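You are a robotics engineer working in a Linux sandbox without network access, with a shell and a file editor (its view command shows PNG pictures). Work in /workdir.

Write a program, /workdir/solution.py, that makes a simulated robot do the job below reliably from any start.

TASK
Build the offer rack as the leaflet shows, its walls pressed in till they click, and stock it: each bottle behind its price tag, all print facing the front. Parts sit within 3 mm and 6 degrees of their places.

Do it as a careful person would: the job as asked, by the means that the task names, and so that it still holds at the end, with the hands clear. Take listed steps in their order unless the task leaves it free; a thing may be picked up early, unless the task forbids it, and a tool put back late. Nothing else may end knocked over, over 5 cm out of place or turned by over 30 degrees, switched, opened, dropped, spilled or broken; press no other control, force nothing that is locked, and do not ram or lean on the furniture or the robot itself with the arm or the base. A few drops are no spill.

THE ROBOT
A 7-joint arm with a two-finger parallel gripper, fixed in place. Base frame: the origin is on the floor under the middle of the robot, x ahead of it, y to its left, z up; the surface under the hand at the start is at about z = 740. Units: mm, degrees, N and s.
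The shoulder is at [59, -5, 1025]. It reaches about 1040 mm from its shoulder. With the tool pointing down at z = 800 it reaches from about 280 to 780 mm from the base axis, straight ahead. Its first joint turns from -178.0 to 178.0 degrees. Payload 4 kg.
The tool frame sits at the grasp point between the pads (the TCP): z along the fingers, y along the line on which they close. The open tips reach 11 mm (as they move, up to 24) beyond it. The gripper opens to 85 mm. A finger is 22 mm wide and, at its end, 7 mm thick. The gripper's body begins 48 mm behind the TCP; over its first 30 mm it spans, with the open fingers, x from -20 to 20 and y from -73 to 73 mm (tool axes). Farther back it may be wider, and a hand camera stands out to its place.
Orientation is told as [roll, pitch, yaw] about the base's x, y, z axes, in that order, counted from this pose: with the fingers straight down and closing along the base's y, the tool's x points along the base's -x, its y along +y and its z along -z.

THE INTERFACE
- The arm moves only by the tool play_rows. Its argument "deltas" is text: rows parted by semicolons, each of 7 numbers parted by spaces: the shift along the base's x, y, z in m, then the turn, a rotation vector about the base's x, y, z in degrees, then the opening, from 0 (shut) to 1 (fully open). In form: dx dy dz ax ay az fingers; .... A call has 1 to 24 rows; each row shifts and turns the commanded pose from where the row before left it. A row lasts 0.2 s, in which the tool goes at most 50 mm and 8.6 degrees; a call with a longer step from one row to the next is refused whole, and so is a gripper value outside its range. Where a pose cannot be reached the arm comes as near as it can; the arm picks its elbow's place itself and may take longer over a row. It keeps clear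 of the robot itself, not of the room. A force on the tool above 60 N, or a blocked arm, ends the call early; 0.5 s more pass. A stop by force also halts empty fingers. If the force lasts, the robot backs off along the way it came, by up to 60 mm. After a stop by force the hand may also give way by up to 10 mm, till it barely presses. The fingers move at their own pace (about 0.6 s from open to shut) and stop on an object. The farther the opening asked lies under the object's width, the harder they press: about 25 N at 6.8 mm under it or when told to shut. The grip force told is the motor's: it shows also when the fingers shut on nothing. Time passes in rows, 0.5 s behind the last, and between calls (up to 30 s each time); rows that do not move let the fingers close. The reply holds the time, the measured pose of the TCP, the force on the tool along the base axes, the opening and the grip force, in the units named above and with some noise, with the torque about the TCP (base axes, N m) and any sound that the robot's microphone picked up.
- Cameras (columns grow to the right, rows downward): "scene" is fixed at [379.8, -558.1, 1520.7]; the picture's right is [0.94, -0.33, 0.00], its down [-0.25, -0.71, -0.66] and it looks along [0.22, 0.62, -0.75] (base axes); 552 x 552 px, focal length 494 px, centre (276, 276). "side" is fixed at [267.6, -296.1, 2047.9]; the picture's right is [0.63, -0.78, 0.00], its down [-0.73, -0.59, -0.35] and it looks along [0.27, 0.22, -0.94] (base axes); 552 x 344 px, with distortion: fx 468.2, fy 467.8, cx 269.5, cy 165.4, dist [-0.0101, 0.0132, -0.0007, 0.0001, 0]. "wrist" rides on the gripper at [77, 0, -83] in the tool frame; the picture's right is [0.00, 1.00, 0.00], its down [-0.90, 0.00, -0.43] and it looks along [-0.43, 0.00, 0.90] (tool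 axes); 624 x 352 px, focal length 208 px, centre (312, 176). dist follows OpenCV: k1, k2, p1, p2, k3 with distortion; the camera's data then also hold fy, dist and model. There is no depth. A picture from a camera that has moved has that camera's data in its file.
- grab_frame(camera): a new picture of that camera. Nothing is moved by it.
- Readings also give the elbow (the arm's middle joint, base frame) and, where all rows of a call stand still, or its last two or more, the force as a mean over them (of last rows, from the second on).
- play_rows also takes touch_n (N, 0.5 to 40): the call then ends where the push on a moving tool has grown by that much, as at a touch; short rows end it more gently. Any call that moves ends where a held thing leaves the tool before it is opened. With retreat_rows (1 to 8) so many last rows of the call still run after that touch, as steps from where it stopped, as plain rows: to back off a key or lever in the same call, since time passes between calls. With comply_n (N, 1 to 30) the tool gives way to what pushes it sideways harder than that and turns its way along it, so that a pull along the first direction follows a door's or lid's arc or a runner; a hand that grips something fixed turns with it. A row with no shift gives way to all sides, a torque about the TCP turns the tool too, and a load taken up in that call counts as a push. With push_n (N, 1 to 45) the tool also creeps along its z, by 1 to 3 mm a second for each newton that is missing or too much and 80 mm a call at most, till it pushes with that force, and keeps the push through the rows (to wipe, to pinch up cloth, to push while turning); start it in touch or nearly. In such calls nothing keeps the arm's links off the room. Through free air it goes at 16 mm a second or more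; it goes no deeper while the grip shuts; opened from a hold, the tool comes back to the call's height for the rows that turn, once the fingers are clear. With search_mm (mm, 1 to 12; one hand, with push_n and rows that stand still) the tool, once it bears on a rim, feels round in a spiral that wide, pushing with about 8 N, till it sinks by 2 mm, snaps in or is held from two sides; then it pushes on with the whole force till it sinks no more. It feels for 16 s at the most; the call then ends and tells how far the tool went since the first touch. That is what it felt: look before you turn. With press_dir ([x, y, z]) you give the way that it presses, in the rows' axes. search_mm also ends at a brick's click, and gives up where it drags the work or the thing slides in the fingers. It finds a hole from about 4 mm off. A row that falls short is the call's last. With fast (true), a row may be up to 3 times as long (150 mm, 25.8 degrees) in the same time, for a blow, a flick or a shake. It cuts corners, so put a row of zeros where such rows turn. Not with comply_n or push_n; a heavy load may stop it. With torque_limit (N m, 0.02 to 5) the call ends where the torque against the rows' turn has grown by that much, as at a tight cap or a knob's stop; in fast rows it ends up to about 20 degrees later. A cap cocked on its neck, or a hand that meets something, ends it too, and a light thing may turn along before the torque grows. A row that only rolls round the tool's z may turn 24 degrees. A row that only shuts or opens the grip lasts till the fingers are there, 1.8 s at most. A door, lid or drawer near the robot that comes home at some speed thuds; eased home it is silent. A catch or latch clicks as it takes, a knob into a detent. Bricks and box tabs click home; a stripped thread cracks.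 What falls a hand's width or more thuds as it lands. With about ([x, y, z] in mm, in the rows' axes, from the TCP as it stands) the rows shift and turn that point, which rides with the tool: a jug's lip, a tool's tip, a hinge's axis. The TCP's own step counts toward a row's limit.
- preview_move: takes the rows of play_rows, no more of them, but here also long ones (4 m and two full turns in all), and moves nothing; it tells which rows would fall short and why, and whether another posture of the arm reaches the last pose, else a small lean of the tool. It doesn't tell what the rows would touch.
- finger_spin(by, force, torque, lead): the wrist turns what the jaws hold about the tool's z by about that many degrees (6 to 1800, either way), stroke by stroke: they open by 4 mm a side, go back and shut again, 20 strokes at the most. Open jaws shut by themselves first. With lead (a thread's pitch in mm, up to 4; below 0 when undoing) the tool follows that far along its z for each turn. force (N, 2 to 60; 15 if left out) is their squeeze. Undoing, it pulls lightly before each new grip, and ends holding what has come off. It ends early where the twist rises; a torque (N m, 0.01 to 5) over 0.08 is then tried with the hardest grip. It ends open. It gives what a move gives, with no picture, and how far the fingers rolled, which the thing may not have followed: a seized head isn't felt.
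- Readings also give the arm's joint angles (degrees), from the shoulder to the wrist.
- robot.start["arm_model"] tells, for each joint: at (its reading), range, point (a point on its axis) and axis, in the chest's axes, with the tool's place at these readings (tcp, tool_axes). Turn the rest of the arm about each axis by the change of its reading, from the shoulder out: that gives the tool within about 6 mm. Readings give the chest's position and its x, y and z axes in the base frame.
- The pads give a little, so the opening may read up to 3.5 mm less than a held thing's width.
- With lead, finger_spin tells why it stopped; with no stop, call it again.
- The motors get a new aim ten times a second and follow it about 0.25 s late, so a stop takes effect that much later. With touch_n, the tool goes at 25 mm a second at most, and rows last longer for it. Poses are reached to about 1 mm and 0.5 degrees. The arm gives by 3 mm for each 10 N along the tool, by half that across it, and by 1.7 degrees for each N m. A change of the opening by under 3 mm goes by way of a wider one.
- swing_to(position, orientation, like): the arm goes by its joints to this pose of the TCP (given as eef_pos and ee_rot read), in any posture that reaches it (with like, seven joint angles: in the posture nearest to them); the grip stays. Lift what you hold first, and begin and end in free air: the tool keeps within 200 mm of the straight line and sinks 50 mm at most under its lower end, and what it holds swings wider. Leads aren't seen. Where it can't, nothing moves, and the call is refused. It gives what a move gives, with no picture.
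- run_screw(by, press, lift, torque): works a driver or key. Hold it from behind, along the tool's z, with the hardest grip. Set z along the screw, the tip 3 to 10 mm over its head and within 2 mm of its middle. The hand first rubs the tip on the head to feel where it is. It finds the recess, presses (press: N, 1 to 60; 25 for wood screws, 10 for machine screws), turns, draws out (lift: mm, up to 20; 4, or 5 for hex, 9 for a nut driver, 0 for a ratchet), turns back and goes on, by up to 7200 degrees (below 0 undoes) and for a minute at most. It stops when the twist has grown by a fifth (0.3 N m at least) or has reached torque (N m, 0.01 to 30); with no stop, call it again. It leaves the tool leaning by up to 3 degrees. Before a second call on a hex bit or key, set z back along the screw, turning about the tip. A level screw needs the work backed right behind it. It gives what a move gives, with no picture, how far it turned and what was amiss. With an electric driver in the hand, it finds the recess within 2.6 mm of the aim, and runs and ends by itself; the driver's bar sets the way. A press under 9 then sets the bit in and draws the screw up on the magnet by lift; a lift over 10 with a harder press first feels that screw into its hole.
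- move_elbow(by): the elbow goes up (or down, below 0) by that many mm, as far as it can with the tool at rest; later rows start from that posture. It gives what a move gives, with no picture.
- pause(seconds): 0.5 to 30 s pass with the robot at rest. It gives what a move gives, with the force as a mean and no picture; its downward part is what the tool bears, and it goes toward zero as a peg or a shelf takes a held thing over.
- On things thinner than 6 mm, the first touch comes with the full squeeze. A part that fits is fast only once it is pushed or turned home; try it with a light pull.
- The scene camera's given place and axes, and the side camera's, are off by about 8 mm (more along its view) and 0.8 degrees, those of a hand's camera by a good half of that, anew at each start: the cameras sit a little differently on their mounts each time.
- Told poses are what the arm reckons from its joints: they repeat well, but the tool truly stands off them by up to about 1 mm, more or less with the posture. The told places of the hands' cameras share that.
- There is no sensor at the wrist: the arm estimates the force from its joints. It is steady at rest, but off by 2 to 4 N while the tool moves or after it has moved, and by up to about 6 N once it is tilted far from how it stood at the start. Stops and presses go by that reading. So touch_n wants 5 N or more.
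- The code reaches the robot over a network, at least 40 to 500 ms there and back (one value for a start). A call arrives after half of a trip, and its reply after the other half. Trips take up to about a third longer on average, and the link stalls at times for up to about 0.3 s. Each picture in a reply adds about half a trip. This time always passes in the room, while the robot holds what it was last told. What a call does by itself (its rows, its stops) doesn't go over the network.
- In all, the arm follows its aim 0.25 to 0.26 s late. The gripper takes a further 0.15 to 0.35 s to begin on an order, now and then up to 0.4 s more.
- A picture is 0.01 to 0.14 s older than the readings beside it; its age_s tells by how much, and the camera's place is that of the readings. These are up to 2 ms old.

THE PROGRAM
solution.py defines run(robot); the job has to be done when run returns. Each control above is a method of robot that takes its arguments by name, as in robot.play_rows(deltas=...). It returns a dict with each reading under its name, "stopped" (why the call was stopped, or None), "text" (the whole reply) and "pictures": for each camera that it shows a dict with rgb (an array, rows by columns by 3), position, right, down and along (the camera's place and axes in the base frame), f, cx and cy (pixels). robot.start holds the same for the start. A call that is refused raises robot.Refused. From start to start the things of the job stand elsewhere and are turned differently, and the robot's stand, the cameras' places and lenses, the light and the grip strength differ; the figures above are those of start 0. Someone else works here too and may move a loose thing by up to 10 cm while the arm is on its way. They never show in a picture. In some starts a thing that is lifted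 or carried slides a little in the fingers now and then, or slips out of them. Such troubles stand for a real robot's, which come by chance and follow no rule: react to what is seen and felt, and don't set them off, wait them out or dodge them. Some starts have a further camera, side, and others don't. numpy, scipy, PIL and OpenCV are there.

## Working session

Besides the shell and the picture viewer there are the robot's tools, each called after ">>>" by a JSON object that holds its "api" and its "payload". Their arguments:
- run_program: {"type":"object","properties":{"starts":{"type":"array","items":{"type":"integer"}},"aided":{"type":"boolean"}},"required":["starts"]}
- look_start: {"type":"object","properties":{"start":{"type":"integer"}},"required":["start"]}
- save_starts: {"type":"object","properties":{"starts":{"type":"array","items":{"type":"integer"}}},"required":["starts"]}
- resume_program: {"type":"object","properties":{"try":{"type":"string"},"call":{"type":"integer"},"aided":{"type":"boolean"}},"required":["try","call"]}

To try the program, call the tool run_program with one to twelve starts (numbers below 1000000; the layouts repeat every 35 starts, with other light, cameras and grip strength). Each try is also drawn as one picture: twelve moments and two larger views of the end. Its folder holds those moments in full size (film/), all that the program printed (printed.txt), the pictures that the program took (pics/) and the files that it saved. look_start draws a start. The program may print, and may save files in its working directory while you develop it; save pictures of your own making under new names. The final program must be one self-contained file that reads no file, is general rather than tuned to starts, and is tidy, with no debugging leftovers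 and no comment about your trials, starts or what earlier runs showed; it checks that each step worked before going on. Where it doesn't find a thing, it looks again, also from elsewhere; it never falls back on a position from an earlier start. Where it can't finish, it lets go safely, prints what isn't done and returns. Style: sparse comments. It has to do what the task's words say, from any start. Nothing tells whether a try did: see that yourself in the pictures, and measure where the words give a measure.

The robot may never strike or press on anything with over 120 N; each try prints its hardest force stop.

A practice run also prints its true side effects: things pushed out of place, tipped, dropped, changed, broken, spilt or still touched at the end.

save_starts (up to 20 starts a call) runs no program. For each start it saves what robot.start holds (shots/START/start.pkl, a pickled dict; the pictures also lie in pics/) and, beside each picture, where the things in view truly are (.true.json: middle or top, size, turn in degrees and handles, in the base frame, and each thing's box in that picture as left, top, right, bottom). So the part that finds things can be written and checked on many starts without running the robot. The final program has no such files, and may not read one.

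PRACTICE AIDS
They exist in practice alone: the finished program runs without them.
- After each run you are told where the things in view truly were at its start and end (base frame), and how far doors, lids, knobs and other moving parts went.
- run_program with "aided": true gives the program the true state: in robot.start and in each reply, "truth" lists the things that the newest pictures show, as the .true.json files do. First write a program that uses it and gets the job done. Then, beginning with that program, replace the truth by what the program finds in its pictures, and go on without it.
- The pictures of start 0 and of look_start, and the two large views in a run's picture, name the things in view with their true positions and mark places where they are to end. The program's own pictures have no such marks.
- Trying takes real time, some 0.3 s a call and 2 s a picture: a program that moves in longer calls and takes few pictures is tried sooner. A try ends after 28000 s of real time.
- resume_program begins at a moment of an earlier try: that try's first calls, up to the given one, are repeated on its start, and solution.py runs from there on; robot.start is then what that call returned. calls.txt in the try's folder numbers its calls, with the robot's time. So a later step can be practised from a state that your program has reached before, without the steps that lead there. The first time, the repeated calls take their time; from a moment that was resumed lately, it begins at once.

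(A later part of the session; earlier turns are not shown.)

```bash
cd /workdir && cat src/a_geometry.py src/b_shapes.py src/c_kin.py
```

```text
"""Build and stock the offer rack, guided by the wrist camera. Units: mm, degrees, N."""
from collections import Counter, defaultdict
from dataclasses import dataclass, replace
from functools import cached_property, lru_cache, partial, reduce
from heapq import heappop, heappush
from itertools import count, islice, pairwise, product
from operator import attrgetter, itemgetter

import cv2
import numpy as np
from scipy.ndimage import gaussian_filter1d, maximum_filter1d
from scipy.spatial import ConvexHull, cKDTree
from scipy.spatial.transform import Rotation

TABLE = 740.0
UP = np.array([0.0, 0.0, 1.0])
TOOL_DOWN = np.diag([-1.0, 1.0, -1.0])


def wrap(angle, period=360):
    return (angle + period / 2) % period - period / 2


def rot(axis, angle):
    c, s = np.cos(np.radians(angle)), np.sin(np.radians(angle))
    i, j = (axis + 1) % 3, (axis + 2) % 3
    m = np.zeros(np.shape(angle) + (3, 3))
    m[..., axis, axis] = 1
    m[..., i, i] = m[..., j, j] = c
    m[..., j, i], m[..., i, j] = s, -s
    return m


def unit(v):
    return v / (np.linalg.norm(v, axis=-1, keepdims=True) + 1e-9)


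def bearing(v):
    return float(np.degrees(np.arctan2(v[1], v[0])))


def roll_pitch_yaw(R):
    yaw = bearing(R[:, 0])
    rest = rot(2, -yaw) @ R
    return [bearing((rest[1, 1], -rest[1, 2])), bearing((rest[0, 0], -rest[2, 0])), yaw]


@dataclass(frozen=True, eq=False)
class Pose:
    p: np.ndarray
    R: np.ndarray

    def __matmul__(self, other):
        return Pose(self.p + self.R @ other.p, self.R @ other.R)

    def inverse(self):
        return Pose(-self.R.T @ self.p, self.R.T)

    def apply(self, points):
        return points @ self.R.T + self.p

    def local(self, points):
        return (points - self.p) @ self.R

    def shifted(self, by):
        return Pose(self.p + by, self.R)

    def raised(self, by):
        return self.shifted(by * UP)

    def step_to(self, other):
        turn = Rotation.from_matrix(other.R @ self.R.T).as_rotvec(degrees=True)
        return np.r_[other.p - self.p, turn]

    def near(self, other, distance, angle):
        step = self.step_to(other)
        return np.linalg.norm(step[:3]) < distance and np.linalg.norm(step[3:]) < angle

    def stepped(self, step):
        return Pose(self.p + step[:3], Rotation.from_rotvec(step[3:], degrees=True).as_matrix() @ self.R)

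    @property
    def yaw(self):
        return bearing(self.R[:, 0])

    @property
    def lean(self):
        return float(np.degrees(np.arccos(min(1.0, abs(self.R[2, 2])))))


def flat(x, y, yaw, z=TABLE):
    return Pose(np.array([x, y, z], float), rot(2, yaw))


HERE = flat(0, 0, 0, 0)


def dot(a, b):
    return (a * b).sum(-1)


def sheet(corner, u, v, step):
    """Points that cover the parallelogram spanned by u and v."""
    a, b = (np.linspace(0, 1, int(np.linalg.norm(w) / step) + 2) for w in (u, v))
    return (np.add(corner, a[:, None, None] * u) + b[:, None] * v).reshape(-1, 3)


def ring(radius, z, sides=32):
    return radius * rot(2, np.arange(sides) * 360 / sides)[:, :, 0] + z * UP


class Solid:
    """The convex hull of some corners."""

    def __init__(self, corners):
        self.hull = ConvexHull(np.array(list(corners), float))
        self.corners = self.hull.points
        self.planes = np.unique(self.hull.equations.round(4) + 0.0, axis=0).astype(np.float32)

    def hit(self, eye, rays):
        """How far along each ray the solid begins (inf: it is missed)."""
        slope = self.planes[:, :3] @ rays.T.astype(np.float32) + np.float32(1e-9)
        reach = -(self.planes @ np.r_[eye, 1]).astype(np.float32)[:, None] / slope
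        enter, leave = np.where(slope < 0, reach, -np.inf).max(0), np.where(slope > 0, reach, np.inf).min(0)
        return np.where((enter < leave) & (enter > 0), enter, np.inf)

    def distance(self, points):
        """About how far outside the points lie; negative within."""
        return (points @ self.planes[:, :3].T + self.planes[:, 3]).max(-1)

    def creases(self):
        """The ends of each edge and the normals of its two faces."""
        hull = self.hull
        for k, others in enumerate(hull.neighbors):
            for j, other in enumerate(others):
                normals = hull.equations[[k, other], :3]
                if other > k and normals[0] @ normals[1] < 0.9999:
                    yield *self.corners[np.delete(hull.simplices[k], j)], *normals


def box(low, high):
    return Solid(product(*zip(low, high)))


# ---------------------------------------------------------------- the parts
# A part's frame stands under its middle, with x along its length and the print facing -y.

WOOD, FLOOR, WHITE, RED, BLUE, DARK, PURPLE, YELLOW, OTHER = range(9)
FOOT = 10.0
PLINTH_TOP = 22.0
BESIDE_CAP = 36.0


class Shape:
    period, edge_step, creases_show, clicks = 360, 4.0, False, False

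    def paint(self, points):
        return np.full(len(points), self.colour)

    def rests(self):
        """The ways in which it can stand or lie on a level surface."""
        return HERE,

    def lines(self):
        for solid in self.solids:
            yield from solid.creases()

    def distance(self, points):
        return np.min([solid.distance(points) for solid in self.solids], 0)

    @cached_property
    def corners(self):
        return np.vstack([solid.corners for solid in self.solids])

    @cached_property
    def patches(self):
        """Points spread over the surface, in no order, with their outward areas and their paint."""
        facets = np.vstack([solid.corners[solid.hull.simplices] for solid in self.solids])
        normals = np.vstack([solid.hull.equations[:, :3] for solid in self.solids])
        areas = np.linalg.norm(np.cross(facets[:, 1] - facets[:, 0], facets[:, 2] - facets[:, 0]), axis=1) / 2
        k = np.arange(1, 521)
        facet = np.searchsorted(np.cumsum(areas), k * 0.819173 % 1 * areas.sum())
        a, b = np.sqrt(k * 0.671044 % 1), k * 0.549700 % 1
        points = np.einsum("ij,jik->jk", np.array([1 - a, a * b, a * (1 - b)]), facets[facet])
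        plain = (self.distance(points + 0.3 * normals[facet]) > 0) & (self.paint(points) != OTHER)
        return points[plain], normals[facet[plain]] * areas.sum() / len(k), self.paint(points[plain])

    @cached_property
    def area(self):
        return np.linalg.norm(self.patches[1], axis=1).sum()

    @cached_property
    def edges(self):
        """Points along the edges, each with the edge's direction and the normals on its two sides."""
        found = []
        for start, end, a, b in self.lines():
            steps = max(1, round(np.linalg.norm(end - start) / self.edge_step))
            found += [(start + (k + 0.5) / steps * (end - start), unit(end - start), a, b) for k in range(steps)]
        return np.array(found).transpose(1, 0, 2)


class Plate(Shape):
    """A wall or a price tag: a thin plate on a wider foot."""

    def __init__(self, name, colour, length, height, thick, foot, bite, chamfer=0, panel=None):
        self.name, self.colour, self.panel = name, colour, panel
        self.length, self.height, self.thick, self.foot = length, height, thick, foot
        self.bite, self.chamfer = bite, chamfer
        self.period = 360 if panel else 180
        self.clicks = length > 100
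        self.radius = length / 2
        self.edge_step = min(length / 20, 4.0)
        self.width = thick
        self.open_gap, self.lift = 22, 62 if chamfer else 42
        self.release_gap = 14 if self.clicks else 8
        outline = (self.radius, FOOT), (self.radius, height - chamfer), (self.radius - chamfer, height)
        self.solids = (Solid((sx * x, sy * thick / 2, z) for (x, z), sx, sy in product(outline, (-1, 1), (-1, 1))),
                       box((-foot[0] / 2, -foot[1] / 2, 0), (foot[0] / 2, foot[1] / 2, FOOT + 0.2)))
        face = sheet((-length / 2, 0, FOOT), (length, 0, 0), (0, 0, height - FOOT), 6)
        face = face[length / 2 - abs(face[:, 0]) + height - face[:, 2] >= chamfer - 1]
        top = sheet((-foot[0] / 2, -foot[1] / 2, FOOT), (foot[0], 0, 0), (0, foot[1], 0), 8)
        side = np.array([0, thick / 2, 0])
        self.skin = np.vstack([face + side, face - side, top, top * (1, 1, 0)])

    def paint(self, points):
        colour, top = self.panel or (self.colour, 0)
        x, y, z = points.T
        printed = (y < 0.1 - self.thick / 2) & (z > FOOT + 1) & (abs(x) < self.radius - 1)
        title = printed & (abs(x) < 0.65 * self.radius) & (z < self.height - 1) & bool(self.panel)
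        return np.where(printed & (z < top), colour, np.where(title, OTHER, self.colour))

    def rests(self):
        tilt = 90 + np.degrees(np.arctan2((self.foot[1] - self.thick) / 2, self.height - FOOT))
        lying = Pose(np.array([0, self.height / 2, self.foot[1] / 2 + 1]), rot(0, tilt))
        return (HERE, lying, lying @ HALF_TURN)[:3 if self.panel else 2]

    def holds(self):
        """Tool poses in the part's frame, each with a measure of how poor a hold it is."""
        offsets = (0, -12, 12, -25, 25, -38, 38) if self.clicks else (0, -10, 10)
        for flip, tilt, x in product((0, 180), range(-64, 65, 8), offsets):
            if abs(x) > self.foot[0] / 2 - 9:
                continue
            R = rot(1, tilt) @ rot(2, flip) @ TOOL_DOWN
            tip = np.array([x + 9 * R[0, 2], 0, self.height - self.bite + 11 * abs(R[2, 0])])
            tool = Pose(tip - tip_reach(self.thick) * R[:, 2], R)
            if hand_clearance(tool, self.open_gap, self.skin, first=3) > 6:
                yield tool, (tilt / 26) ** 2 + (x / 22) ** 2

    def foot_holds(self):
        """Holds across the height of the foot for a plate that lies, each with a measure of how poor it is."""
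        end = min(self.foot[0] / 2 + 2, BESIDE_CAP)
        for side, x, flip, skew in product((1, -1), (end, -end), (0, 180), (0, 20, -20) if self.length > 120 else (0,)):
            R = rot(2, skew) @ rot(0, -90 * side) @ rot(2, flip) @ TOOL_DOWN
            tip = np.array([x, side * (self.thick / 2 + 11 * abs(R[0, 2])), FOOT / 2])
            yield Pose(tip - tip_reach(FOOT) * R[:, 2], R), abs(skew) / 8


class Bottle(Shape):
    height, radius = 85.0, 24.5
    width, open_gap, release_gap, lift, bite = 40, 60, 47, 94, 18
    body = (23.5, 0), (24.5, 3), (24.5, 62), (23, 65), (19, 67)
    cap = (19.2, 67), (19.2, 85)
    solids = tuple(Solid(np.vstack([ring(r, z) for r, z in profile])) for profile in (body, cap))
    skin = np.vstack([ring(24.5, z, 24) for z in range(0, 61, 10)] + [ring(r, z, 24) for r, z in (*cap, (20, 76), (10, 85))])

    def __init__(self, name, colour, title):
        self.name, self.colour = name, colour
        # The label's light print: from and to which angle and height, and how light.
        self.blocks = ((-title, title, 40, 52, 0.9), (-46, 46, 28, 36, 0.6), (-32, 32, 19, 24, 0.5),
                       (-160, -75, 19, 51, 0.2), (71, 119, 19, 51, 0.2), (129, 176, 17, 41, 1.0))

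    def rests(self):
        lying = Pose(np.array([0, self.height / 2, self.radius]), rot(0, 90))
        return HERE, lying

    def paint(self, points):
        bands = np.array([WHITE, YELLOW, self.colour, WHITE, YELLOW, self.colour])
        return bands[np.searchsorted((5, 15, 55, 67.5, 74), points[:, 2])]

    def holds(self):
        """The hand always leans: square to the bottle, it may drag that aside as it opens."""
        for turn, tilt in product(range(0, 360, 15), filter(None, range(-50, 91, 10))):
            R = rot(2, turn) @ rot(1, tilt) @ TOOL_DOWN
            higher = 2 * abs(R[2, 0])
            yield Pose((78 + higher) * UP - (tip_reach(self.width) - 11 + higher) * R[:, 2], R), min((tilt / 20) ** 2, abs(tilt) / 14)


class Plinth(Shape):
    name, colour, edge_step, creases_show = "plinth", WHITE, 7.0, True
    size, height, radius = (152.0, 172.0), PLINTH_TOP, 115.0
    pockets = ((0, 63.5, 111.2, 23.2), (0, -48, 111.2, 13.2),
               (-59, 7.5, 13.2, 77.4), (0, 7.5, 13.2, 77.4), (59, 7.5, 13.2, 77.4),
               (-29.5, -69.2, 41.2, 13.2), (29.5, -69.2, 41.2, 13.2))
    solids = box((-76, -86, 0), (76, 86, PLINTH_TOP)),
    skin = sheet((-76, -86, PLINTH_TOP), (152, 0, 0), (0, 172, 0), 8)

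    def lines(self):
        yield from super().lines()
        for x, y, width, depth in self.pockets:
            rim = np.array([(x + a * width / 2, y + b * depth / 2, PLINTH_TOP) for a, b in ((-1, -1), (1, -1), (1, 1), (-1, 1))])
            for start, end in zip(rim, np.roll(rim, 1, 0)):
                yield start, end, UP, UP


class Rack(Shape):
    """The plinth together with what has been put on it."""
    name, colour, edge_step = "rack", WHITE, 7.0
    height, radius, skin = Plinth.height, Plinth.radius, Plinth.skin

    def __init__(self, parts):
        parts = Thing(PLINTH, HERE, HERE), *parts
        self.pieces = [(part.shape, part.place, solid) for part in parts for solid in part.shape.solids]
        self.solids = [Solid(place.apply(solid.corners)) for _, place, solid in self.pieces]

    def paint(self, points):
        nearest = np.argmin([solid.distance(points) for solid in self.solids], 0)
        return np.choose(nearest, [shape.paint(place.local(points)) for shape, place, _ in self.pieces])


class Leaflet(Shape):
    """The leaning board on its base sheet; its frame stands under the middle of its lower edge."""
    name, colour, edge_step = "leaflet", WHITE, 10.0
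    height, radius = 265.0, 250.0
    solids = (Solid((x, y, z) for x in (-210, 210) for y, z in ((0, 2), (4, 0), (152, 265), (156, 263))),
              box((-210, 2, 0), (210, 190, 3)))
    skin = np.vstack([sheet((-210, 0, 0), (420, 0, 0), (0, 152, 265), 10),
                      sheet((-210, 190, 0), (420, 0, 0), (0, -38, 265), 20)])


class Table(Shape):
    name, colour = "table", WOOD

    def __init__(self, outline):
        self.solids = Solid(np.vstack([outline - 0.5 * UP, outline - 20 * UP])),
        self.outline = cv2.convexHull(outline[:, :2].astype(np.float32))[:, 0]

    def inland(self, point):
        """How far the point lies within the edge."""
        return cv2.pointPolygonTest(self.outline, point[:2].tolist(), True)


PLINTH, LEAFLET = Plinth(), Leaflet()
HEADER = Plate("header board", RED, 128, 188, 3, (110, 22), bite=42, panel=(WHITE, 132))
FENCE = Plate("front fence", BLUE, 128, 44, 4, (110, 12), bite=28)
DIVIDER = Plate("divider", DARK, 105, 56, 4, (76.4, 12), bite=33, chamfer=16)
IRON_TAG = Plate("iron price tag", RED, 54, 36, 3, (40, 12), bite=21, panel=(YELLOW, 26.5))
LUTEIN_TAG = Plate("lutein price tag", PURPLE, 54, 36, 3, (40, 12), bite=21, panel=(YELLOW, 26.5))
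IRON, LUTEIN = Bottle("iron bottle", RED, 26), Bottle("lutein bottle", PURPLE, 38)

# The leaflet's steps, each with its place in the plinth's frame.
SEAT = PLINTH_TOP - FOOT
STEPS = (
    (HEADER, flat(0, 63.5, 0, SEAT)),
    (FENCE, flat(0, -48, 0, SEAT)),
    (DIVIDER, flat(0, 7.5, 90, SEAT)),
    (DIVIDER, flat(-59, 7.5, 90, SEAT)),
    (DIVIDER, flat(59, 7.5, 90, SEAT)),
    (IRON_TAG, flat(-29.5, -69.2, 0, SEAT)),
    (LUTEIN_TAG, flat(29.5, -69.2, 0, SEAT)),
    (IRON, flat(-29.5, 34.5, 0, PLINTH_TOP)),
    (IRON, flat(-29.5, -19.5, 0, PLINTH_TOP)),
    (LUTEIN, flat(29.5, 34.5, 0, PLINTH_TOP)),
    (LUTEIN, flat(29.5, -19.5, 0, PLINTH_TOP)),
)
HALF_TURN = flat(0, 0, 180, 0)

# The shifts and turns, along the base's axes, in which a pose may be unknown.
LEVEL, FREE = np.array([1, 1, 0, 0, 0, 1.0]), np.ones(6)


@dataclass(eq=False)
class Thing:
    shape: Shape
    pose: Pose
    place: Pose = None
    askew: bool = False

    @property
    def skin(self):
        return self.pose.apply(self.shape.skin)

    @property
    def upright(self):
        return not self.askew and self.pose.R[2, 2] > 0.99

    @property
    def freedom(self):
        round_about = isinstance(self.shape, Bottle) and self.upright
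        return FREE if self.askew else LEVEL * (1, 1, 1, 1, 1, not round_about)

    @property
    def middle(self):
        return self.pose.apply(self.shape.height / 2 * UP)

    def tumbled(self, R):
        """The thing turned about its middle, in its own axes."""
        middle = self.shape.height / 2 * UP
        return Thing(self.shape, self.pose @ Pose(middle - R @ middle, R), askew=True)

    def levelled(self):
        """The thing as it would be if it had sunk into each of its rests on the table."""
        for rest in self.shape.rests():
            axis = 0 if rest is HERE else 2
            level = Thing(self.shape, flat(0, 0, bearing(self.pose.R[:, axis]) - bearing(rest.R[:, axis])) @ rest)
            yield replace(level, pose=level.pose.shifted((self.middle - level.middle) * (1, 1, 0)))


def ways(shape, pose):
    """The poses that look the same as this one."""
    return [pose, pose @ HALF_TURN] if shape.period == 180 else [pose]


@lru_cache(maxsize=None)
def holds(shape):
    return sorted(shape.holds(), key=lambda hold: hold[1])

# ---------------------------------------------------------------- arm and hand model

SHOULDER = np.array([60.0, 0.0, 1024.7])
UPPER_ARM, FOREARM, HAND = 420.8, 314.4, 309.5
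CAMERA = Pose(np.array([77.0, 0, -83]), rot(1, -25.5) @ rot(2, 90))
JOINT_LIMITS = np.array([175, 126, 175, 145, 175, 117, 175.0])
JOINT_COMFORT = np.array([20, 20, 20, 8, 20, 14, 20.0])
SWIVELS = np.array([0, 12, -12, 25, -25, 38, -38, 52, -52, 66, -66.0])


def forward(q):
    """Tool pose and elbow place at the joint angles q."""
    upper = rot(2, q[0]) @ rot(1, q[1])
    fore = upper @ rot(2, -q[2]) @ rot(1, q[3])
    tool = fore @ rot(2, -q[4]) @ rot(1, q[5]) @ rot(2, 180 - q[6])
    elbow = SHOULDER + UPPER_ARM * upper[:, 2]
    return Pose(elbow + FOREARM * fore[:, 2] + HAND * tool[:, 2], tool), elbow


@lru_cache(maxsize=256)
def postures(pose):
    """Joint angles for each elbow swivel and wrist side, and how awkward they are (inf: out of range)."""
    reach = pose.p - HAND * pose.R[:, 2] - SHOULDER
    span = np.linalg.norm(reach)
    if not 200 < span < UPPER_ARM + FOREARM - 4:
        return np.zeros((2 * len(SWIVELS), 7)), np.full(2 * len(SWIVELS), np.inf)
    line = reach / span
    side = unit(np.cross(UP, line))
    along = (span ** 2 + UPPER_ARM ** 2 - FOREARM ** 2) / (2 * span)
    a = np.radians(SWIVELS)[:, None]
    elbow = along * line + np.sqrt(UPPER_ARM ** 2 - along ** 2) * (np.cos(a) * np.cross(line, side) + np.sin(a) * side)

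    def aim(v):
        return np.degrees([np.arctan2(v[:, 1], v[:, 0]), np.arccos(np.clip(unit(v)[:, 2], -1, 1))])

    q1, q2 = aim(elbow)
    frame = rot(2, q1) @ rot(1, q2)
    q3, q4 = aim(np.einsum("nij,ni->nj", frame, reach - elbow))
    frame = frame @ rot(2, q3) @ rot(1, q4)
    q5, q6 = aim(pose.R[:, 2] @ frame)
    frame = frame @ rot(2, q5) @ rot(1, q6)
    q7, _ = aim(pose.R[:, 0] @ frame)
    q = np.r_[np.c_[q1, q2, -q3, q4, -q5, q6, wrap(180 - q7)], np.c_[q1, q2, -q3, q4, wrap(180 - q5), -q6, wrap(-q7)]]
    room, bend = JOINT_LIMITS - abs(q), abs(q[:, 5])
    cost = (np.tile(SWIVELS, 2) / 45) ** 2 + 4 * (np.maximum(0, 1 - room / JOINT_COMFORT) ** 2).sum(1)
    cost += 4 * np.maximum(0, 1 - bend / 30) ** 2 + 4 * np.maximum(0, 1 - q[:, 3] / 35) ** 2
    cost += (q[:, 4] / 120) ** 4 + 1.5 * (q[:, 5] < 0)
    return q, np.where((room.min(1) > 3) & (bend > 8), cost, np.inf)


def posture(*poses):
    """One elbow place that serves all the poses: (awkwardness, joint angles for each)."""
    qs, costs = map(np.array, zip(*map(postures, poses)))
    cost = costs.max(0)
    cost[abs(np.diff(qs, axis=0)).max((0, 2), initial=0) > 60] = np.inf
    best = cost.argmin()
    return cost[best], qs[:, best]


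def tip_reach(gap):
    return 24 - 57.15 * (1 - np.sqrt(1 - ((gap / 2 - 5) / 57.15) ** 2))


def hand_boxes(gap):
    """Boxes (low corner, high corner) in the tool frame; y stands for both sides."""
    tip, g = tip_reach(gap), gap / 2
    return np.array([
        [(-11, g, tip - 38), (11, g + 13, tip)],
        [(-15, g, tip - 52), (15, g + 30, tip - 38)],
        [(-20, 6, -58), (20, min(g + 43, 74), tip - 50)],
        [(-20, 0, -95), (20, 74, -58)],
        [(-20, 0, -105), (20, 43, -48)],
        [(-38, 0, -270), (38, 38, -103)],
        [(-59, 0, -123), (-30, 20, -84)],
        [(35, 0, -128), (102, 17, -83)],
        [(30, 0, -170), (82, 47, -143)],
        [(-48, 0, -355), (48, 48, -262)],
    ])


def hand_points(gap):
    half = np.vstack([np.array(list(product(*(np.linspace(a, b, int((b - a) / 16) + 2) for a, b in zip(*corners)))))
                      for corners in hand_boxes(gap)])
    return np.vstack([half, half * (1, -1, 1)])


def box_distance(boxes, points):
    outside = np.maximum(np.maximum(boxes[:, :1] - points, points - boxes[:, 1:]), 0)
    return np.sqrt((outside ** 2).sum(2).min(initial=1e6))


def hand_clearance(tool, gap, points, first=0):
    """Least distance from the hand to the points; far ones count as 60 mm."""
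    p = tool.local(points)
    p[:, 1] = abs(p[:, 1])
    near = (p[:, 1] < 135) & (abs(p[:, 0] - 20) < 145) & (p[:, 2] < 85)
    return min(60.0, box_distance(hand_boxes(gap)[first:], p[near]))


def hand_bottom(tool, gap, first=0):
    boxes, up = hand_boxes(gap)[first:], tool.R[2]
    lowest = np.minimum(boxes[:, 0] * up, boxes[:, 1] * up)
    lowest[:, 1] = -boxes[:, 1, 1] * abs(up[1])
    return tool.p[2] + lowest.sum(1).min()
```

```bash
cd /workdir && cat src/d1_view.py src/d2_fit.py
```

```text
# ---------------------------------------------------------------- pictures

# Each paint's shades: share, then mean and spread of log red/green, blue/green and brightness against wood.
PALETTE = (
    (WOOD, 1.0, (0.00, 0.00, 0.00), (0.03, 0.035, 0.12)),
    (WOOD, 0.1, (0.01, -0.01, -0.35), (0.035, 0.045, 0.22)),
    (FLOOR, 1.0, (0.29, -0.37, -1.20), (0.07, 0.13, 0.28)),
    (WHITE, 0.7, (-0.19, 0.25, 0.42), (0.035, 0.045, 0.22)),
    (WHITE, 0.1, (-0.19, 0.24, -0.13), (0.04, 0.05, 0.31)),
    (WHITE, 0.2, (-0.13, 0.17, -0.03), (0.04, 0.04, 0.23)),
    (RED, 0.5, (0.33, 0.13, -0.36), (0.17, 0.07, 0.24)),
    (RED, 0.3, (0.33, -0.04, -0.92), (0.10, 0.11, 0.24)),
    (RED, 0.3, (0.85, 0.06, -0.85), (0.22, 0.13, 0.32)),
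    (RED, 0.2, (0.06, 0.235, -1.00), (0.07, 0.035, 0.28)),
    (BLUE, 0.8, (-0.39, 0.33, -0.01), (0.05, 0.05, 0.28)),
    (BLUE, 0.2, (-0.30, 0.26, -0.18), (0.05, 0.05, 0.28)),
    (DARK, 0.8, (-0.19, 0.28, -0.74), (0.04, 0.05, 0.25)),
    (DARK, 0.3, (-0.10, 0.16, -0.90), (0.04, 0.06, 0.32)),
    (DARK, 0.2, (-0.16, 0.22, -1.60), (0.07, 0.08, 0.35)),
    (PURPLE, 0.5, (0.12, 0.60, -0.79), (0.06, 0.16, 0.24)),
    (PURPLE, 0.3, (-0.02, 0.52, -0.24), (0.06, 0.14, 0.30)),
    (PURPLE, 0.3, (0.10, 0.91, -0.16), (0.06, 0.12, 0.16)),
    (PURPLE, 0.1, (-0.14, 0.54, -0.90), (0.05, 0.08, 0.25)),
    (YELLOW, 0.3, (-0.08, -0.47, -0.24), (0.05, 0.23, 0.24)),
    (YELLOW, 0.8, (0.00, -0.95, -0.70), (0.06, 0.33, 0.24)),
)
# Further shades for level faces that are seen from straight above, and how narrow their glare is.
GLARING = (((WOOD, 2.0, (-0.05, 0.08, 0.06), (0.04, 0.05, 0.15)), 1.0),
           ((DARK, 2.0, (-0.13, 0.17, -0.12), (0.04, 0.05, 0.17)), 0.3))


def log_colour(rgb):
    red, green, blue = np.log(cv2.GaussianBlur(rgb.astype(np.float32), (0, 0), 0.7) + 10).transpose(2, 0, 1)
    return np.dstack([red - green, blue - green, (red + green + blue) / 3])


def wood_colour(colour, usable, tint):
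    """The colour that the table's wood has, or would have, at each pixel."""
    small = colour[::8, ::8]
    lit = usable * np.clip((small[..., 2] - 3.7) / 0.5, 0, 1)
    around = wood = usual = np.r_[tint, 4.8]
    for _ in range(4):
        weight = lit * np.exp(-(((small - around)[..., :2] / (0.04, 0.05)) ** 2).sum(2) / 2)
        wood = (np.tensordot(weight, small, 2) + 20 * usual) / (weight.sum() + 20)
        near = cv2.GaussianBlur(np.dstack([small * weight[..., None], weight]), (0, 0), 4)
        around = (near[..., :3] + 0.03 * wood) / (near[..., 3:] + 0.03)
    return cv2.resize(around.astype(np.float32), colour.shape[1::-1])


def paint_odds(colour, glare):
    """How likely each pixel is to show each paint."""
    odds = np.zeros((OTHER + 1, *glare.shape), np.float32)
    odds[OTHER] = 0.3
    channels = np.ascontiguousarray(colour.transpose(2, 0, 1))
    for (paint, share, mean, spread), narrow in (*product(PALETTE, [0]), *GLARING):
        off = sum(((channel - m) / s) ** 2 for channel, m, s in zip(channels, mean, spread))
        density = np.exp(-np.minimum(off, 60) / 2) * np.float32(share / np.prod(spread))
        odds[paint] += density * glare ** narrow if narrow else density
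    return odds / odds.sum(0)


class View:
    """One picture of the wrist camera."""

    def __init__(self, picture, tool, gap, tint, mount):
        self.rgb, self.tool, self.gap = np.asarray(picture["rgb"])[..., :3], tool, gap
        u, _, vt = np.linalg.svd(np.array([picture["right"], picture["down"], picture["along"]]).T)
        self.told = Pose(np.array(picture["position"], float), u @ vt)
        self.focal, self.centre = picture["f"], np.array([picture["cx"], picture["cy"]]) - 0.5
        self.size = np.array(self.rgb.shape[1::-1])
        grid = np.mgrid[0.5:self.size[1]:2, 0.5:self.size[0]:2][::-1].transpose(1, 2, 0)
        self.rays = np.dstack([(grid - self.centre) / self.focal, np.ones(grid.shape[:2])])
        self.remount(mount)
        colour, rays = log_colour(self.rgb), unit(self.rays @ self.told.R.T)
        glare = np.exp(-(rays[..., :2] ** 2).sum(2) / 0.04)
        usable = (self.open[::2, ::2] * (rays[..., 2] < -0.2) * (1 - glare) ** 2)[::4, ::4]
        if tint is None:
            ground = (self.told.p + rays * (TABLE - self.told.p[2]) / np.minimum(rays[..., 2:], -0.1))[::4, ::4]
            middle = np.hypot(*(ground[..., :2] - (520, 120)).transpose(2, 0, 1)) < 230
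            tint = np.median(colour[::8, ::8][middle & (usable > 0.5)], 0)[:2]
        self.tint = tint
        self.odds = paint_odds(colour - wood_colour(colour, usable, tint), cv2.resize(glare, self.size))
        self.channels = self.rgb.astype(np.float32)

    def remount(self, mount):
        """Take this as the camera's true pose against its told one (None: not yet known)."""
        self.camera = self.told @ (mount or HERE)
        self.layers = {}
        slack = 1.0 if mount else 4.0
        hand = np.zeros(self.rgb.shape[:2], np.uint8)
        for (low, high), side in product(hand_boxes(self.gap)[:4], (1, -1)):
            corners = np.array(list(product(*zip(low - slack, high + slack)))) * (1, side, 1)
            pixels, _ = self.project(self.tool.apply(corners))
            cv2.fillConvexPoly(hand, cv2.convexHull(pixels.round().astype(np.int32)), 1)
        self.open = np.pad(hand[1:-1, 1:-1] == 0, 1)

    def project(self, points, camera=None):
        seen = (camera or self.camera).local(points)
        return seen[..., :2] / np.maximum(seen[..., 2:], 5) * self.focal + self.centre, seen[..., 2]

    def index(self, pixels, depth):
        """Row and column of each pixel, and whether it is in the picture and clear of the hand."""
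        column, row = (np.clip(pixels[..., k] + 0.5, 0, self.size[k] - 1).astype(int) for k in (0, 1))
        return row, column, self.open[row, column] & (depth > 20)

    def sample(self, image, pixels):
        where = pixels.reshape(len(pixels), -1, 2).astype(np.float32)
        values = cv2.remap(image, where, None, cv2.INTER_LINEAR, borderMode=cv2.BORDER_REPLICATE)
        return values.reshape(pixels.shape[:-1] + image.shape[2:])

    def layer(self, shape, pose):
        """The window that a thing covers, with its depth and paint there, at half size."""
        if (shape, pose) not in self.layers:
            pixels, ahead = self.project(pose.apply(shape.corners))
            low, high = (np.clip(corner / 2, 0, self.size // 2).astype(int) for corner in (pixels.min(0), pixels.max(0) + 2))
            window = slice(low[1], high[1] * (ahead.max() > 0)), slice(low[0], high[0])
            eye = pose.inverse() @ self.camera
            rays = self.rays[window].reshape(-1, 3) @ eye.R.T
            depth = np.min([solid.hit(eye.p, rays) for solid in shape.solids], 0)
            paint = shape.paint(eye.p + np.minimum(depth, 1e4)[:, None] * rays)
            size = self.rays[window].shape[:2]
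            self.layers[shape, pose] = window, depth.reshape(size), paint.reshape(size)
        return self.layers[shape, pose]

    def render(self, things):
        """Depth, paint and index of the nearest thing at each pixel, at half size."""
        depth = np.full(self.rays.shape[:2], np.inf, np.float32)
        paint, owner = np.full((2, *depth.shape), -1, np.int8)
        for k, thing in enumerate(things):
            window, own_depth, own_paint = self.layer(thing.shape, thing.pose)
            nearer = own_depth < depth[window]
            depth[window][nearer], paint[window][nearer], owner[window][nearer] = own_depth[nearer], own_paint[nearer], k
        return depth, paint, owner


# ---------------------------------------------------------------- fitting shapes to pictures

SHIFT_AND_TURN = np.array([1, 1, 1, 1.5, 1.5, 1.5])
RANDOM = np.random.default_rng(0)


class Backdrop:
    """A view together with what the known things already account for in it."""

    def __init__(self, view, known):
        self.view = view
        self.depth, self.paint, _ = view.render(known)

    @cached_property
    def sight(self):
        """How deep the view is clear at each pixel."""
        return (cv2.resize(self.depth, self.view.size, interpolation=cv2.INTER_NEAREST) * np.where(self.view.open, 1, -1)).ravel() + 3

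    @cached_property
    def known(self):
        """For each paint, the pixels at and around known things of that paint."""
        wide = [cv2.dilate(np.uint8(self.paint == paint), np.ones((3, 3))) for paint in range(OTHER + 1)]
        return np.repeat(np.repeat(np.array(wide, bool), 2, 1), 2, 2)

    @cached_property
    def gain(self):
        """What each pixel says for a new thing of each paint."""
        return np.minimum(self.view.odds - 0.35 * self.telling, np.float32(1) - self.known * np.float32(0.95)).ravel()

    @cached_property
    def telling(self):
        """For each paint, how far each pixel can speak against it: shade between things and glare on grey do not."""
        odds, behind = self.view.odds, np.repeat(np.repeat(self.paint, 2, 0), 2, 1)
        telling = np.repeat(1 - odds[DARK:DARK + 1] * (behind > WOOD), len(odds), 0)
        telling[WHITE], telling[DARK] = 1 - odds[DARK], 1 - odds[WHITE] * (behind == WOOD)
        return telling

    def weigh(self, patches, p, R):
        """For each pose and patch: the area in sight, as large as it looks, and the pixel's number."""
        view, (points, areas, _) = self.view, patches
        lens = np.r_[np.c_[view.focal * np.eye(2), view.centre + 0.5], [UP]] @ view.camera.R.T
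        to_picture = np.concatenate([lens @ R, ((p - view.camera.p) @ lens.T)[..., None]], 2).astype(np.float32)
        column, row, depth = to_picture.transpose(1, 0, 2) @ np.c_[points, np.ones(len(points))].T.astype(np.float32)
        eye = np.einsum("pi,pij->pj", view.camera.p - p, R)
        distance = np.linalg.norm(eye - points.mean(0), axis=1)[:, None]
        eye = np.c_[eye, -np.ones(len(p))] / distance * (distance.mean() / distance) ** 2
        facing = eye.astype(np.float32) @ np.c_[areas, dot(areas, points)].T.astype(np.float32)
        depth = np.maximum(depth, 0.1)
        column, row = (np.clip(a / depth, 0, size - 1).astype(np.int32) for a, size in zip((column, row), view.size.tolist()))
        pixel = row * int(view.size[0]) + column
        return np.maximum(facing, 0) * (self.sight.take(pixel) > depth), pixel

    def score(self, patches, p, R):
        """The area that shows the right paint, less that which shows another."""
        area, pixel = self.weigh(patches, p, R)
        return np.einsum("ps,ps->p", area, self.gain.take(pixel + (patches[2] * len(self.sight)).astype(np.int32)))

    def tally(self, thing):
        """The thing's area in sight against another paint, and how much of that shows its own, and bare wood."""
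        patches, view = thing.shape.patches, self.view
        area, pixel = (a[0] for a in self.weigh(patches, thing.pose.p[None], thing.pose.R[None]))
        row, column = np.divmod(pixel, view.size[0])
        own = patches[2], row, column
        return np.array([self.telling[own], view.odds[own], view.odds[WOOD, row, column]]) @ (area * ~self.known[own])


def search(patches, backdrops, poses, freedom, spreads, middle, axes=np.eye(3)):
    """Improve on the best of the poses by ever smaller random steps about their point `middle`."""
    p, R = poses.p.reshape(-1, 3), poses.R.reshape(-1, 3, 3)
    for k, spread in enumerate((*spreads, 0)):
        share = 70 if len(p) > 400 else 200 if spread else len(patches[0])
        few = [part[:share] for part in patches]
        scores = sum(backdrop.score(few, p, R) for backdrop in backdrops) * len(patches[0]) / len(few[0])
        order = np.argsort(-scores)
        if not spread:
            return scores[order[0]], Pose(p[order[0]], R[order[0]])
        kept = order[:max(3, 16 >> k)]
        pick = np.resize(kept, 200 if freedom.all() else 110)
        steps = RANDOM.normal(size=(len(pick), 6)) * spread * freedom * SHIFT_AND_TURN @ np.kron(np.eye(2), axes.T)
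        steps[:len(kept)] = 0
        turned = Rotation.from_rotvec(steps[:, 3:], degrees=True).as_matrix() @ R[pick]
        p, R = p[pick] + steps[:, :3] + (R[pick] - turned) @ middle, turned


class Outline:
    """The edges of a thing that a view can show, with their pixels and outward normals."""

    def __init__(self, backdrop, thing):
        view, shape, pose = backdrop.view, thing.shape, thing.pose
        points, along, a, b = shape.edges
        eye = pose.inverse() @ view.camera
        to_eye = unit(eye.p - points)
        face_a, face_b = dot(a, to_eye), dot(b, to_eye)
        rim = face_a * face_b < 0
        crease = (np.minimum(face_a, face_b) > 0.12) & (abs(dot(a, b) - 0.85) > 0.149) & shape.creases_show
        pixels, depth = view.project(pose.apply(points))
        tangent = view.project(pose.apply(points + along))[0] - pixels
        normal = unit(tangent)[:, ::-1] * (1, -1)
        outward = view.project(pose.apply(points + unit(a + b)))[0] - pixels
        normal *= np.where(dot(normal, outward) < 0, -1, 1)[:, None]
        keep = (rim | crease) & (abs(dot(along, to_eye)) < 0.96)
        for offset in (-3, 3):
            row, column, clear = view.index(pixels + offset * normal, depth)
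            keep &= clear & (backdrop.depth[row // 2, column // 2] > depth - 5)
        paint = shape.paint(points - 0.3 * np.where((face_a > face_b)[:, None], b, a))
        keep &= ~rim | (backdrop.paint[row // 2, column // 2] != paint)
        k = np.flatnonzero(keep)
        rays = np.c_[(pixels[k] + 1.5 * normal[k] * rim[k, None] - view.centre) / view.focal, np.ones(len(k))] @ eye.R.T
        own = np.min([solid.hit(eye.p, rays) for solid in shape.solids], 0)
        k = k[np.where(rim[k], np.isinf(own), own > depth[k] - 2)]
        self.view, self.points, self.rim, self.paint = view, pose.apply(points[k]), rim[k], paint[k]
        self.pixels, self.depth, self.normal = pixels[k], depth[k], normal[k]
        self.backdrop, self.behind = backdrop, backdrop.paint[row[k] // 2, column[k] // 2]
        self.length = np.minimum(np.linalg.norm(tangent[k], axis=1) * shape.edge_step / 3, 1)

    def leak(self):
        """Just outside the outline: how far each pixel is from what should lie behind the thing."""
        row, column, _ = self.view.index(self.pixels + 3 * self.normal, self.depth)
        odds, k = self.view.odds[:, row, column], np.arange(len(row))
        expected = self.backdrop.known[:, row, column]
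        expected[WOOD] = True
        expected[DARK] |= (self.behind > WOOD) & (self.paint != DARK)
        return np.where(self.behind < 0, odds[self.paint, k], 1 - (odds * expected).sum(0))[self.rim]

    def own_paint(self, offsets):
        where = self.pixels[:, None] + offsets[:, None] * self.normal[:, None]
        row, column, _ = self.view.index(where, self.depth[:, None])
        return self.view.odds[self.paint[:, None], row, column]

    def match(self, reach):
        """How far outward each edge lies in the picture, and how sure that is."""
        offsets = np.arange(-reach - 2, reach + 2.1, 0.5)
        line = self.pixels[:, None] + offsets[:, None] * self.normal[:, None]
        aside = self.normal[:, None, ::-1] * (1, -1)
        profile = sum(self.view.sample(self.view.channels, line + k * aside) for k in (-1, 0, 1)) / 3
        slope = np.linalg.norm(gaussian_filter1d(profile, 1.3, axis=1, order=1), axis=2)
        strength = slope / (slope + 0.05 * profile.mean((1, 2))[:, None] + 1)
        drop = np.clip(self.own_paint(offsets - 1.5) - self.own_paint(offsets + 2), 0, 1)
        strength *= np.where(self.rim[:, None], 0.15 + 0.85 * drop, 0.8 * (reach < 3.5))
        peak = (slope > np.roll(slope, 1, 1)) & (slope >= np.roll(slope, -1, 1)) & (abs(offsets) <= reach)
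        strength *= peak
        k, best = np.arange(len(slope)), np.argmax(strength * np.exp(-(offsets / reach) ** 2 * 0.7), 1).clip(1, len(offsets) - 2)
        before, at, after = (slope[k, best + i] for i in (-1, 0, 1))
        return offsets[best] + np.clip(0.25 * (before - after) / (before - 2 * at + after - 1e-6), -0.3, 0.3), strength[k, best] ** 2 * self.length

    def leverage(self, pivot):
        """Pixels outward for each mm of shift and each degree of turn about the pivot."""
        view = self.view
        inward = -dot(self.normal, self.pixels - view.centre)
        shift = np.c_[self.normal * view.focal, inward] / self.depth[:, None] @ view.camera.R.T
        return np.c_[shift, np.radians(np.cross(self.points - pivot, shift))]


def solve(jacobian, offsets, weights, spread, scale, so_far=0):
    """A robust least-squares step; the whole way from the start is weighed by its spread."""
    jacobian, drawn = jacobian * spread, so_far / np.where(spread > 0, spread, 1)
    step = np.zeros(len(spread))
    for width in (2 * scale, scale, scale):
        trust = weights / (1 + ((offsets - jacobian @ step) / width) ** 2) / max(scale, 0.7) ** 2
        normal = jacobian.T @ (jacobian * trust[:, None]) + np.eye(len(spread))
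        step = np.linalg.solve(normal, jacobian.T @ (trust * offsets) - drawn)
    return step * spread


def about(pivot, step):
    """The motion of a step that turns about the pivot."""
    return Pose(pivot, np.eye(3)).stepped(step) @ Pose(-pivot, np.eye(3))


def refine(views, group, others, spread, reaches=(4, 2.5, 2), axes=np.eye(3), pivot=None):
    """Move the things of a group as one till their edges meet those in the views."""
    pivot = group[0].middle if pivot is None else pivot
    frame, so_far = np.kron(np.eye(2), axes), np.zeros(6)
    for reach in reaches:
        outlines = [Outline(Backdrop(view, [other for other in (*others, *group) if other is not thing]), thing)
                    for view, thing in product(views, group)]
        outlines = [outline for outline in outlines if len(outline.points)]
        if not outlines:
            break
        offsets, weights = np.hstack([outline.match(reach) for outline in outlines])
        jacobian = np.vstack([outline.leverage(pivot) for outline in outlines]) @ frame
        step = solve(jacobian, offsets, weights, spread, reach / 4, so_far)
        so_far += step
        for thing in group:
            thing.pose = about(pivot, frame @ step) @ thing.pose
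    return so_far


def quality(backdrops, thing):
    """Near 1 where the thing's paint fills its outline and ends there, in more than one view."""
    area, right, _ = sum(backdrop.tally(thing) for backdrop in backdrops)
    leak = np.concatenate([Outline(backdrop, thing).leak() for backdrop in backdrops])
    return right / (area + 0.03 * thing.shape.area) - 0.8 * (leak.sum() + 2) / (len(leak) + 4)


def closeness(backdrops, thing):
    """How closely the thing's outline runs along edges in the views: about a half if it is right."""
    outlines = [Outline(backdrop, thing) for backdrop in backdrops]
    met = 0
    for outline in outlines:
        if len(outline.points):
            offsets, weights = outline.match(2)
            met += np.sqrt(weights * outline.length) @ np.exp(-(offsets / 1.3) ** 2)
    return met / (sum(outline.length.sum() for outline in outlines) + 2)


def pocket_contrast(backdrops, plinth):
    """How closely the plinth's darker patches agree with its pockets."""
    top = sheet((-71, -81, PLINTH_TOP), (142, 0, 0), (0, 162, 0), 2.5)
    pocket = np.any([(abs(top[:, :2] - (x, y)) < (w / 2, d / 2)).all(1) for x, y, w, d in PLINTH.pockets], 0)
    total = 0
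    for backdrop in backdrops:
        view = backdrop.view
        pixels, depth = view.project(plinth.pose.apply(top))
        row, column, clear = view.index(pixels, depth)
        clear &= view.odds[[WHITE, DARK]][:, row, column].sum(0) > 0.5
        if min(clear[pocket].mean(), clear[~pocket].mean()) > 0.3:
            total -= clear.mean() * np.corrcoef(view.channels[row, column, 1][clear], pocket[clear])[0, 1]
    return total


def read_label(backdrops, bottle, favour):
    """By what angle the bottle's label is turned from its pose, and how well it fits then. Small turns get the favour."""
    angles, heights = np.arange(-179, 180, 2.0), np.arange(17.5, 54, 1.5)[:, None]
    outward = rot(2, angles - 90)[:, :, 0]
    points = bottle.pose.apply(Bottle.radius * outward + heights[..., None] * UP)
    model = sum(light * np.clip((b - a) / 4 + 0.5 - abs(angles - (a + b) / 2) / 2, 0, 1) * (low <= heights) * (heights <= high)
                for a, b, low, high, light in bottle.shape.blocks)
    model = gaussian_filter1d(model, 1.2, axis=1, mode="wrap")
    turned = np.array([np.roll(model, k, 1).ravel() for k in range(-90, 90)])
    agree, model_spread, seen_spread = np.zeros(180), np.full(180, 0.5), 0.05
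    for backdrop in backdrops:
        view = backdrop.view
        pixels, depth = view.project(points)
        row, column, clear = view.index(pixels, depth)
        nearest = cv2.erode(backdrop.depth, np.ones((3, 3)))[row // 2, column // 2]
        facing = dot(outward @ bottle.pose.R.T, unit(view.camera.p - points))
        weight = (clear * (nearest > depth - 3) * np.maximum(facing - 0.15, 0) * np.minimum(200 / depth, 1.3) ** 2).ravel()
        if weight.sum() > 10:
            red, green, blue = view.sample(view.channels, pixels).reshape(-1, 3).T + 5
            pale = np.minimum(green / np.maximum(red, blue), 1)
            pale -= pale @ weight / weight.sum()
            agree += turned @ (weight * pale)
            model_spread += turned ** 2 @ weight - (turned @ weight) ** 2 / weight.sum()
            seen_spread += pale ** 2 @ weight
    fit = agree / np.sqrt(model_spread * seen_spread)
    k = (fit + favour * (abs(np.arange(-180, 180, 2)) < 22)).argmax()
    before, at, after = fit.take([k - 1, k, k + 1], mode="wrap")
    return 2 * (k - 90) + np.clip((before - after) / (before - 2 * at + after - 1e-9), -1, 1), at
```

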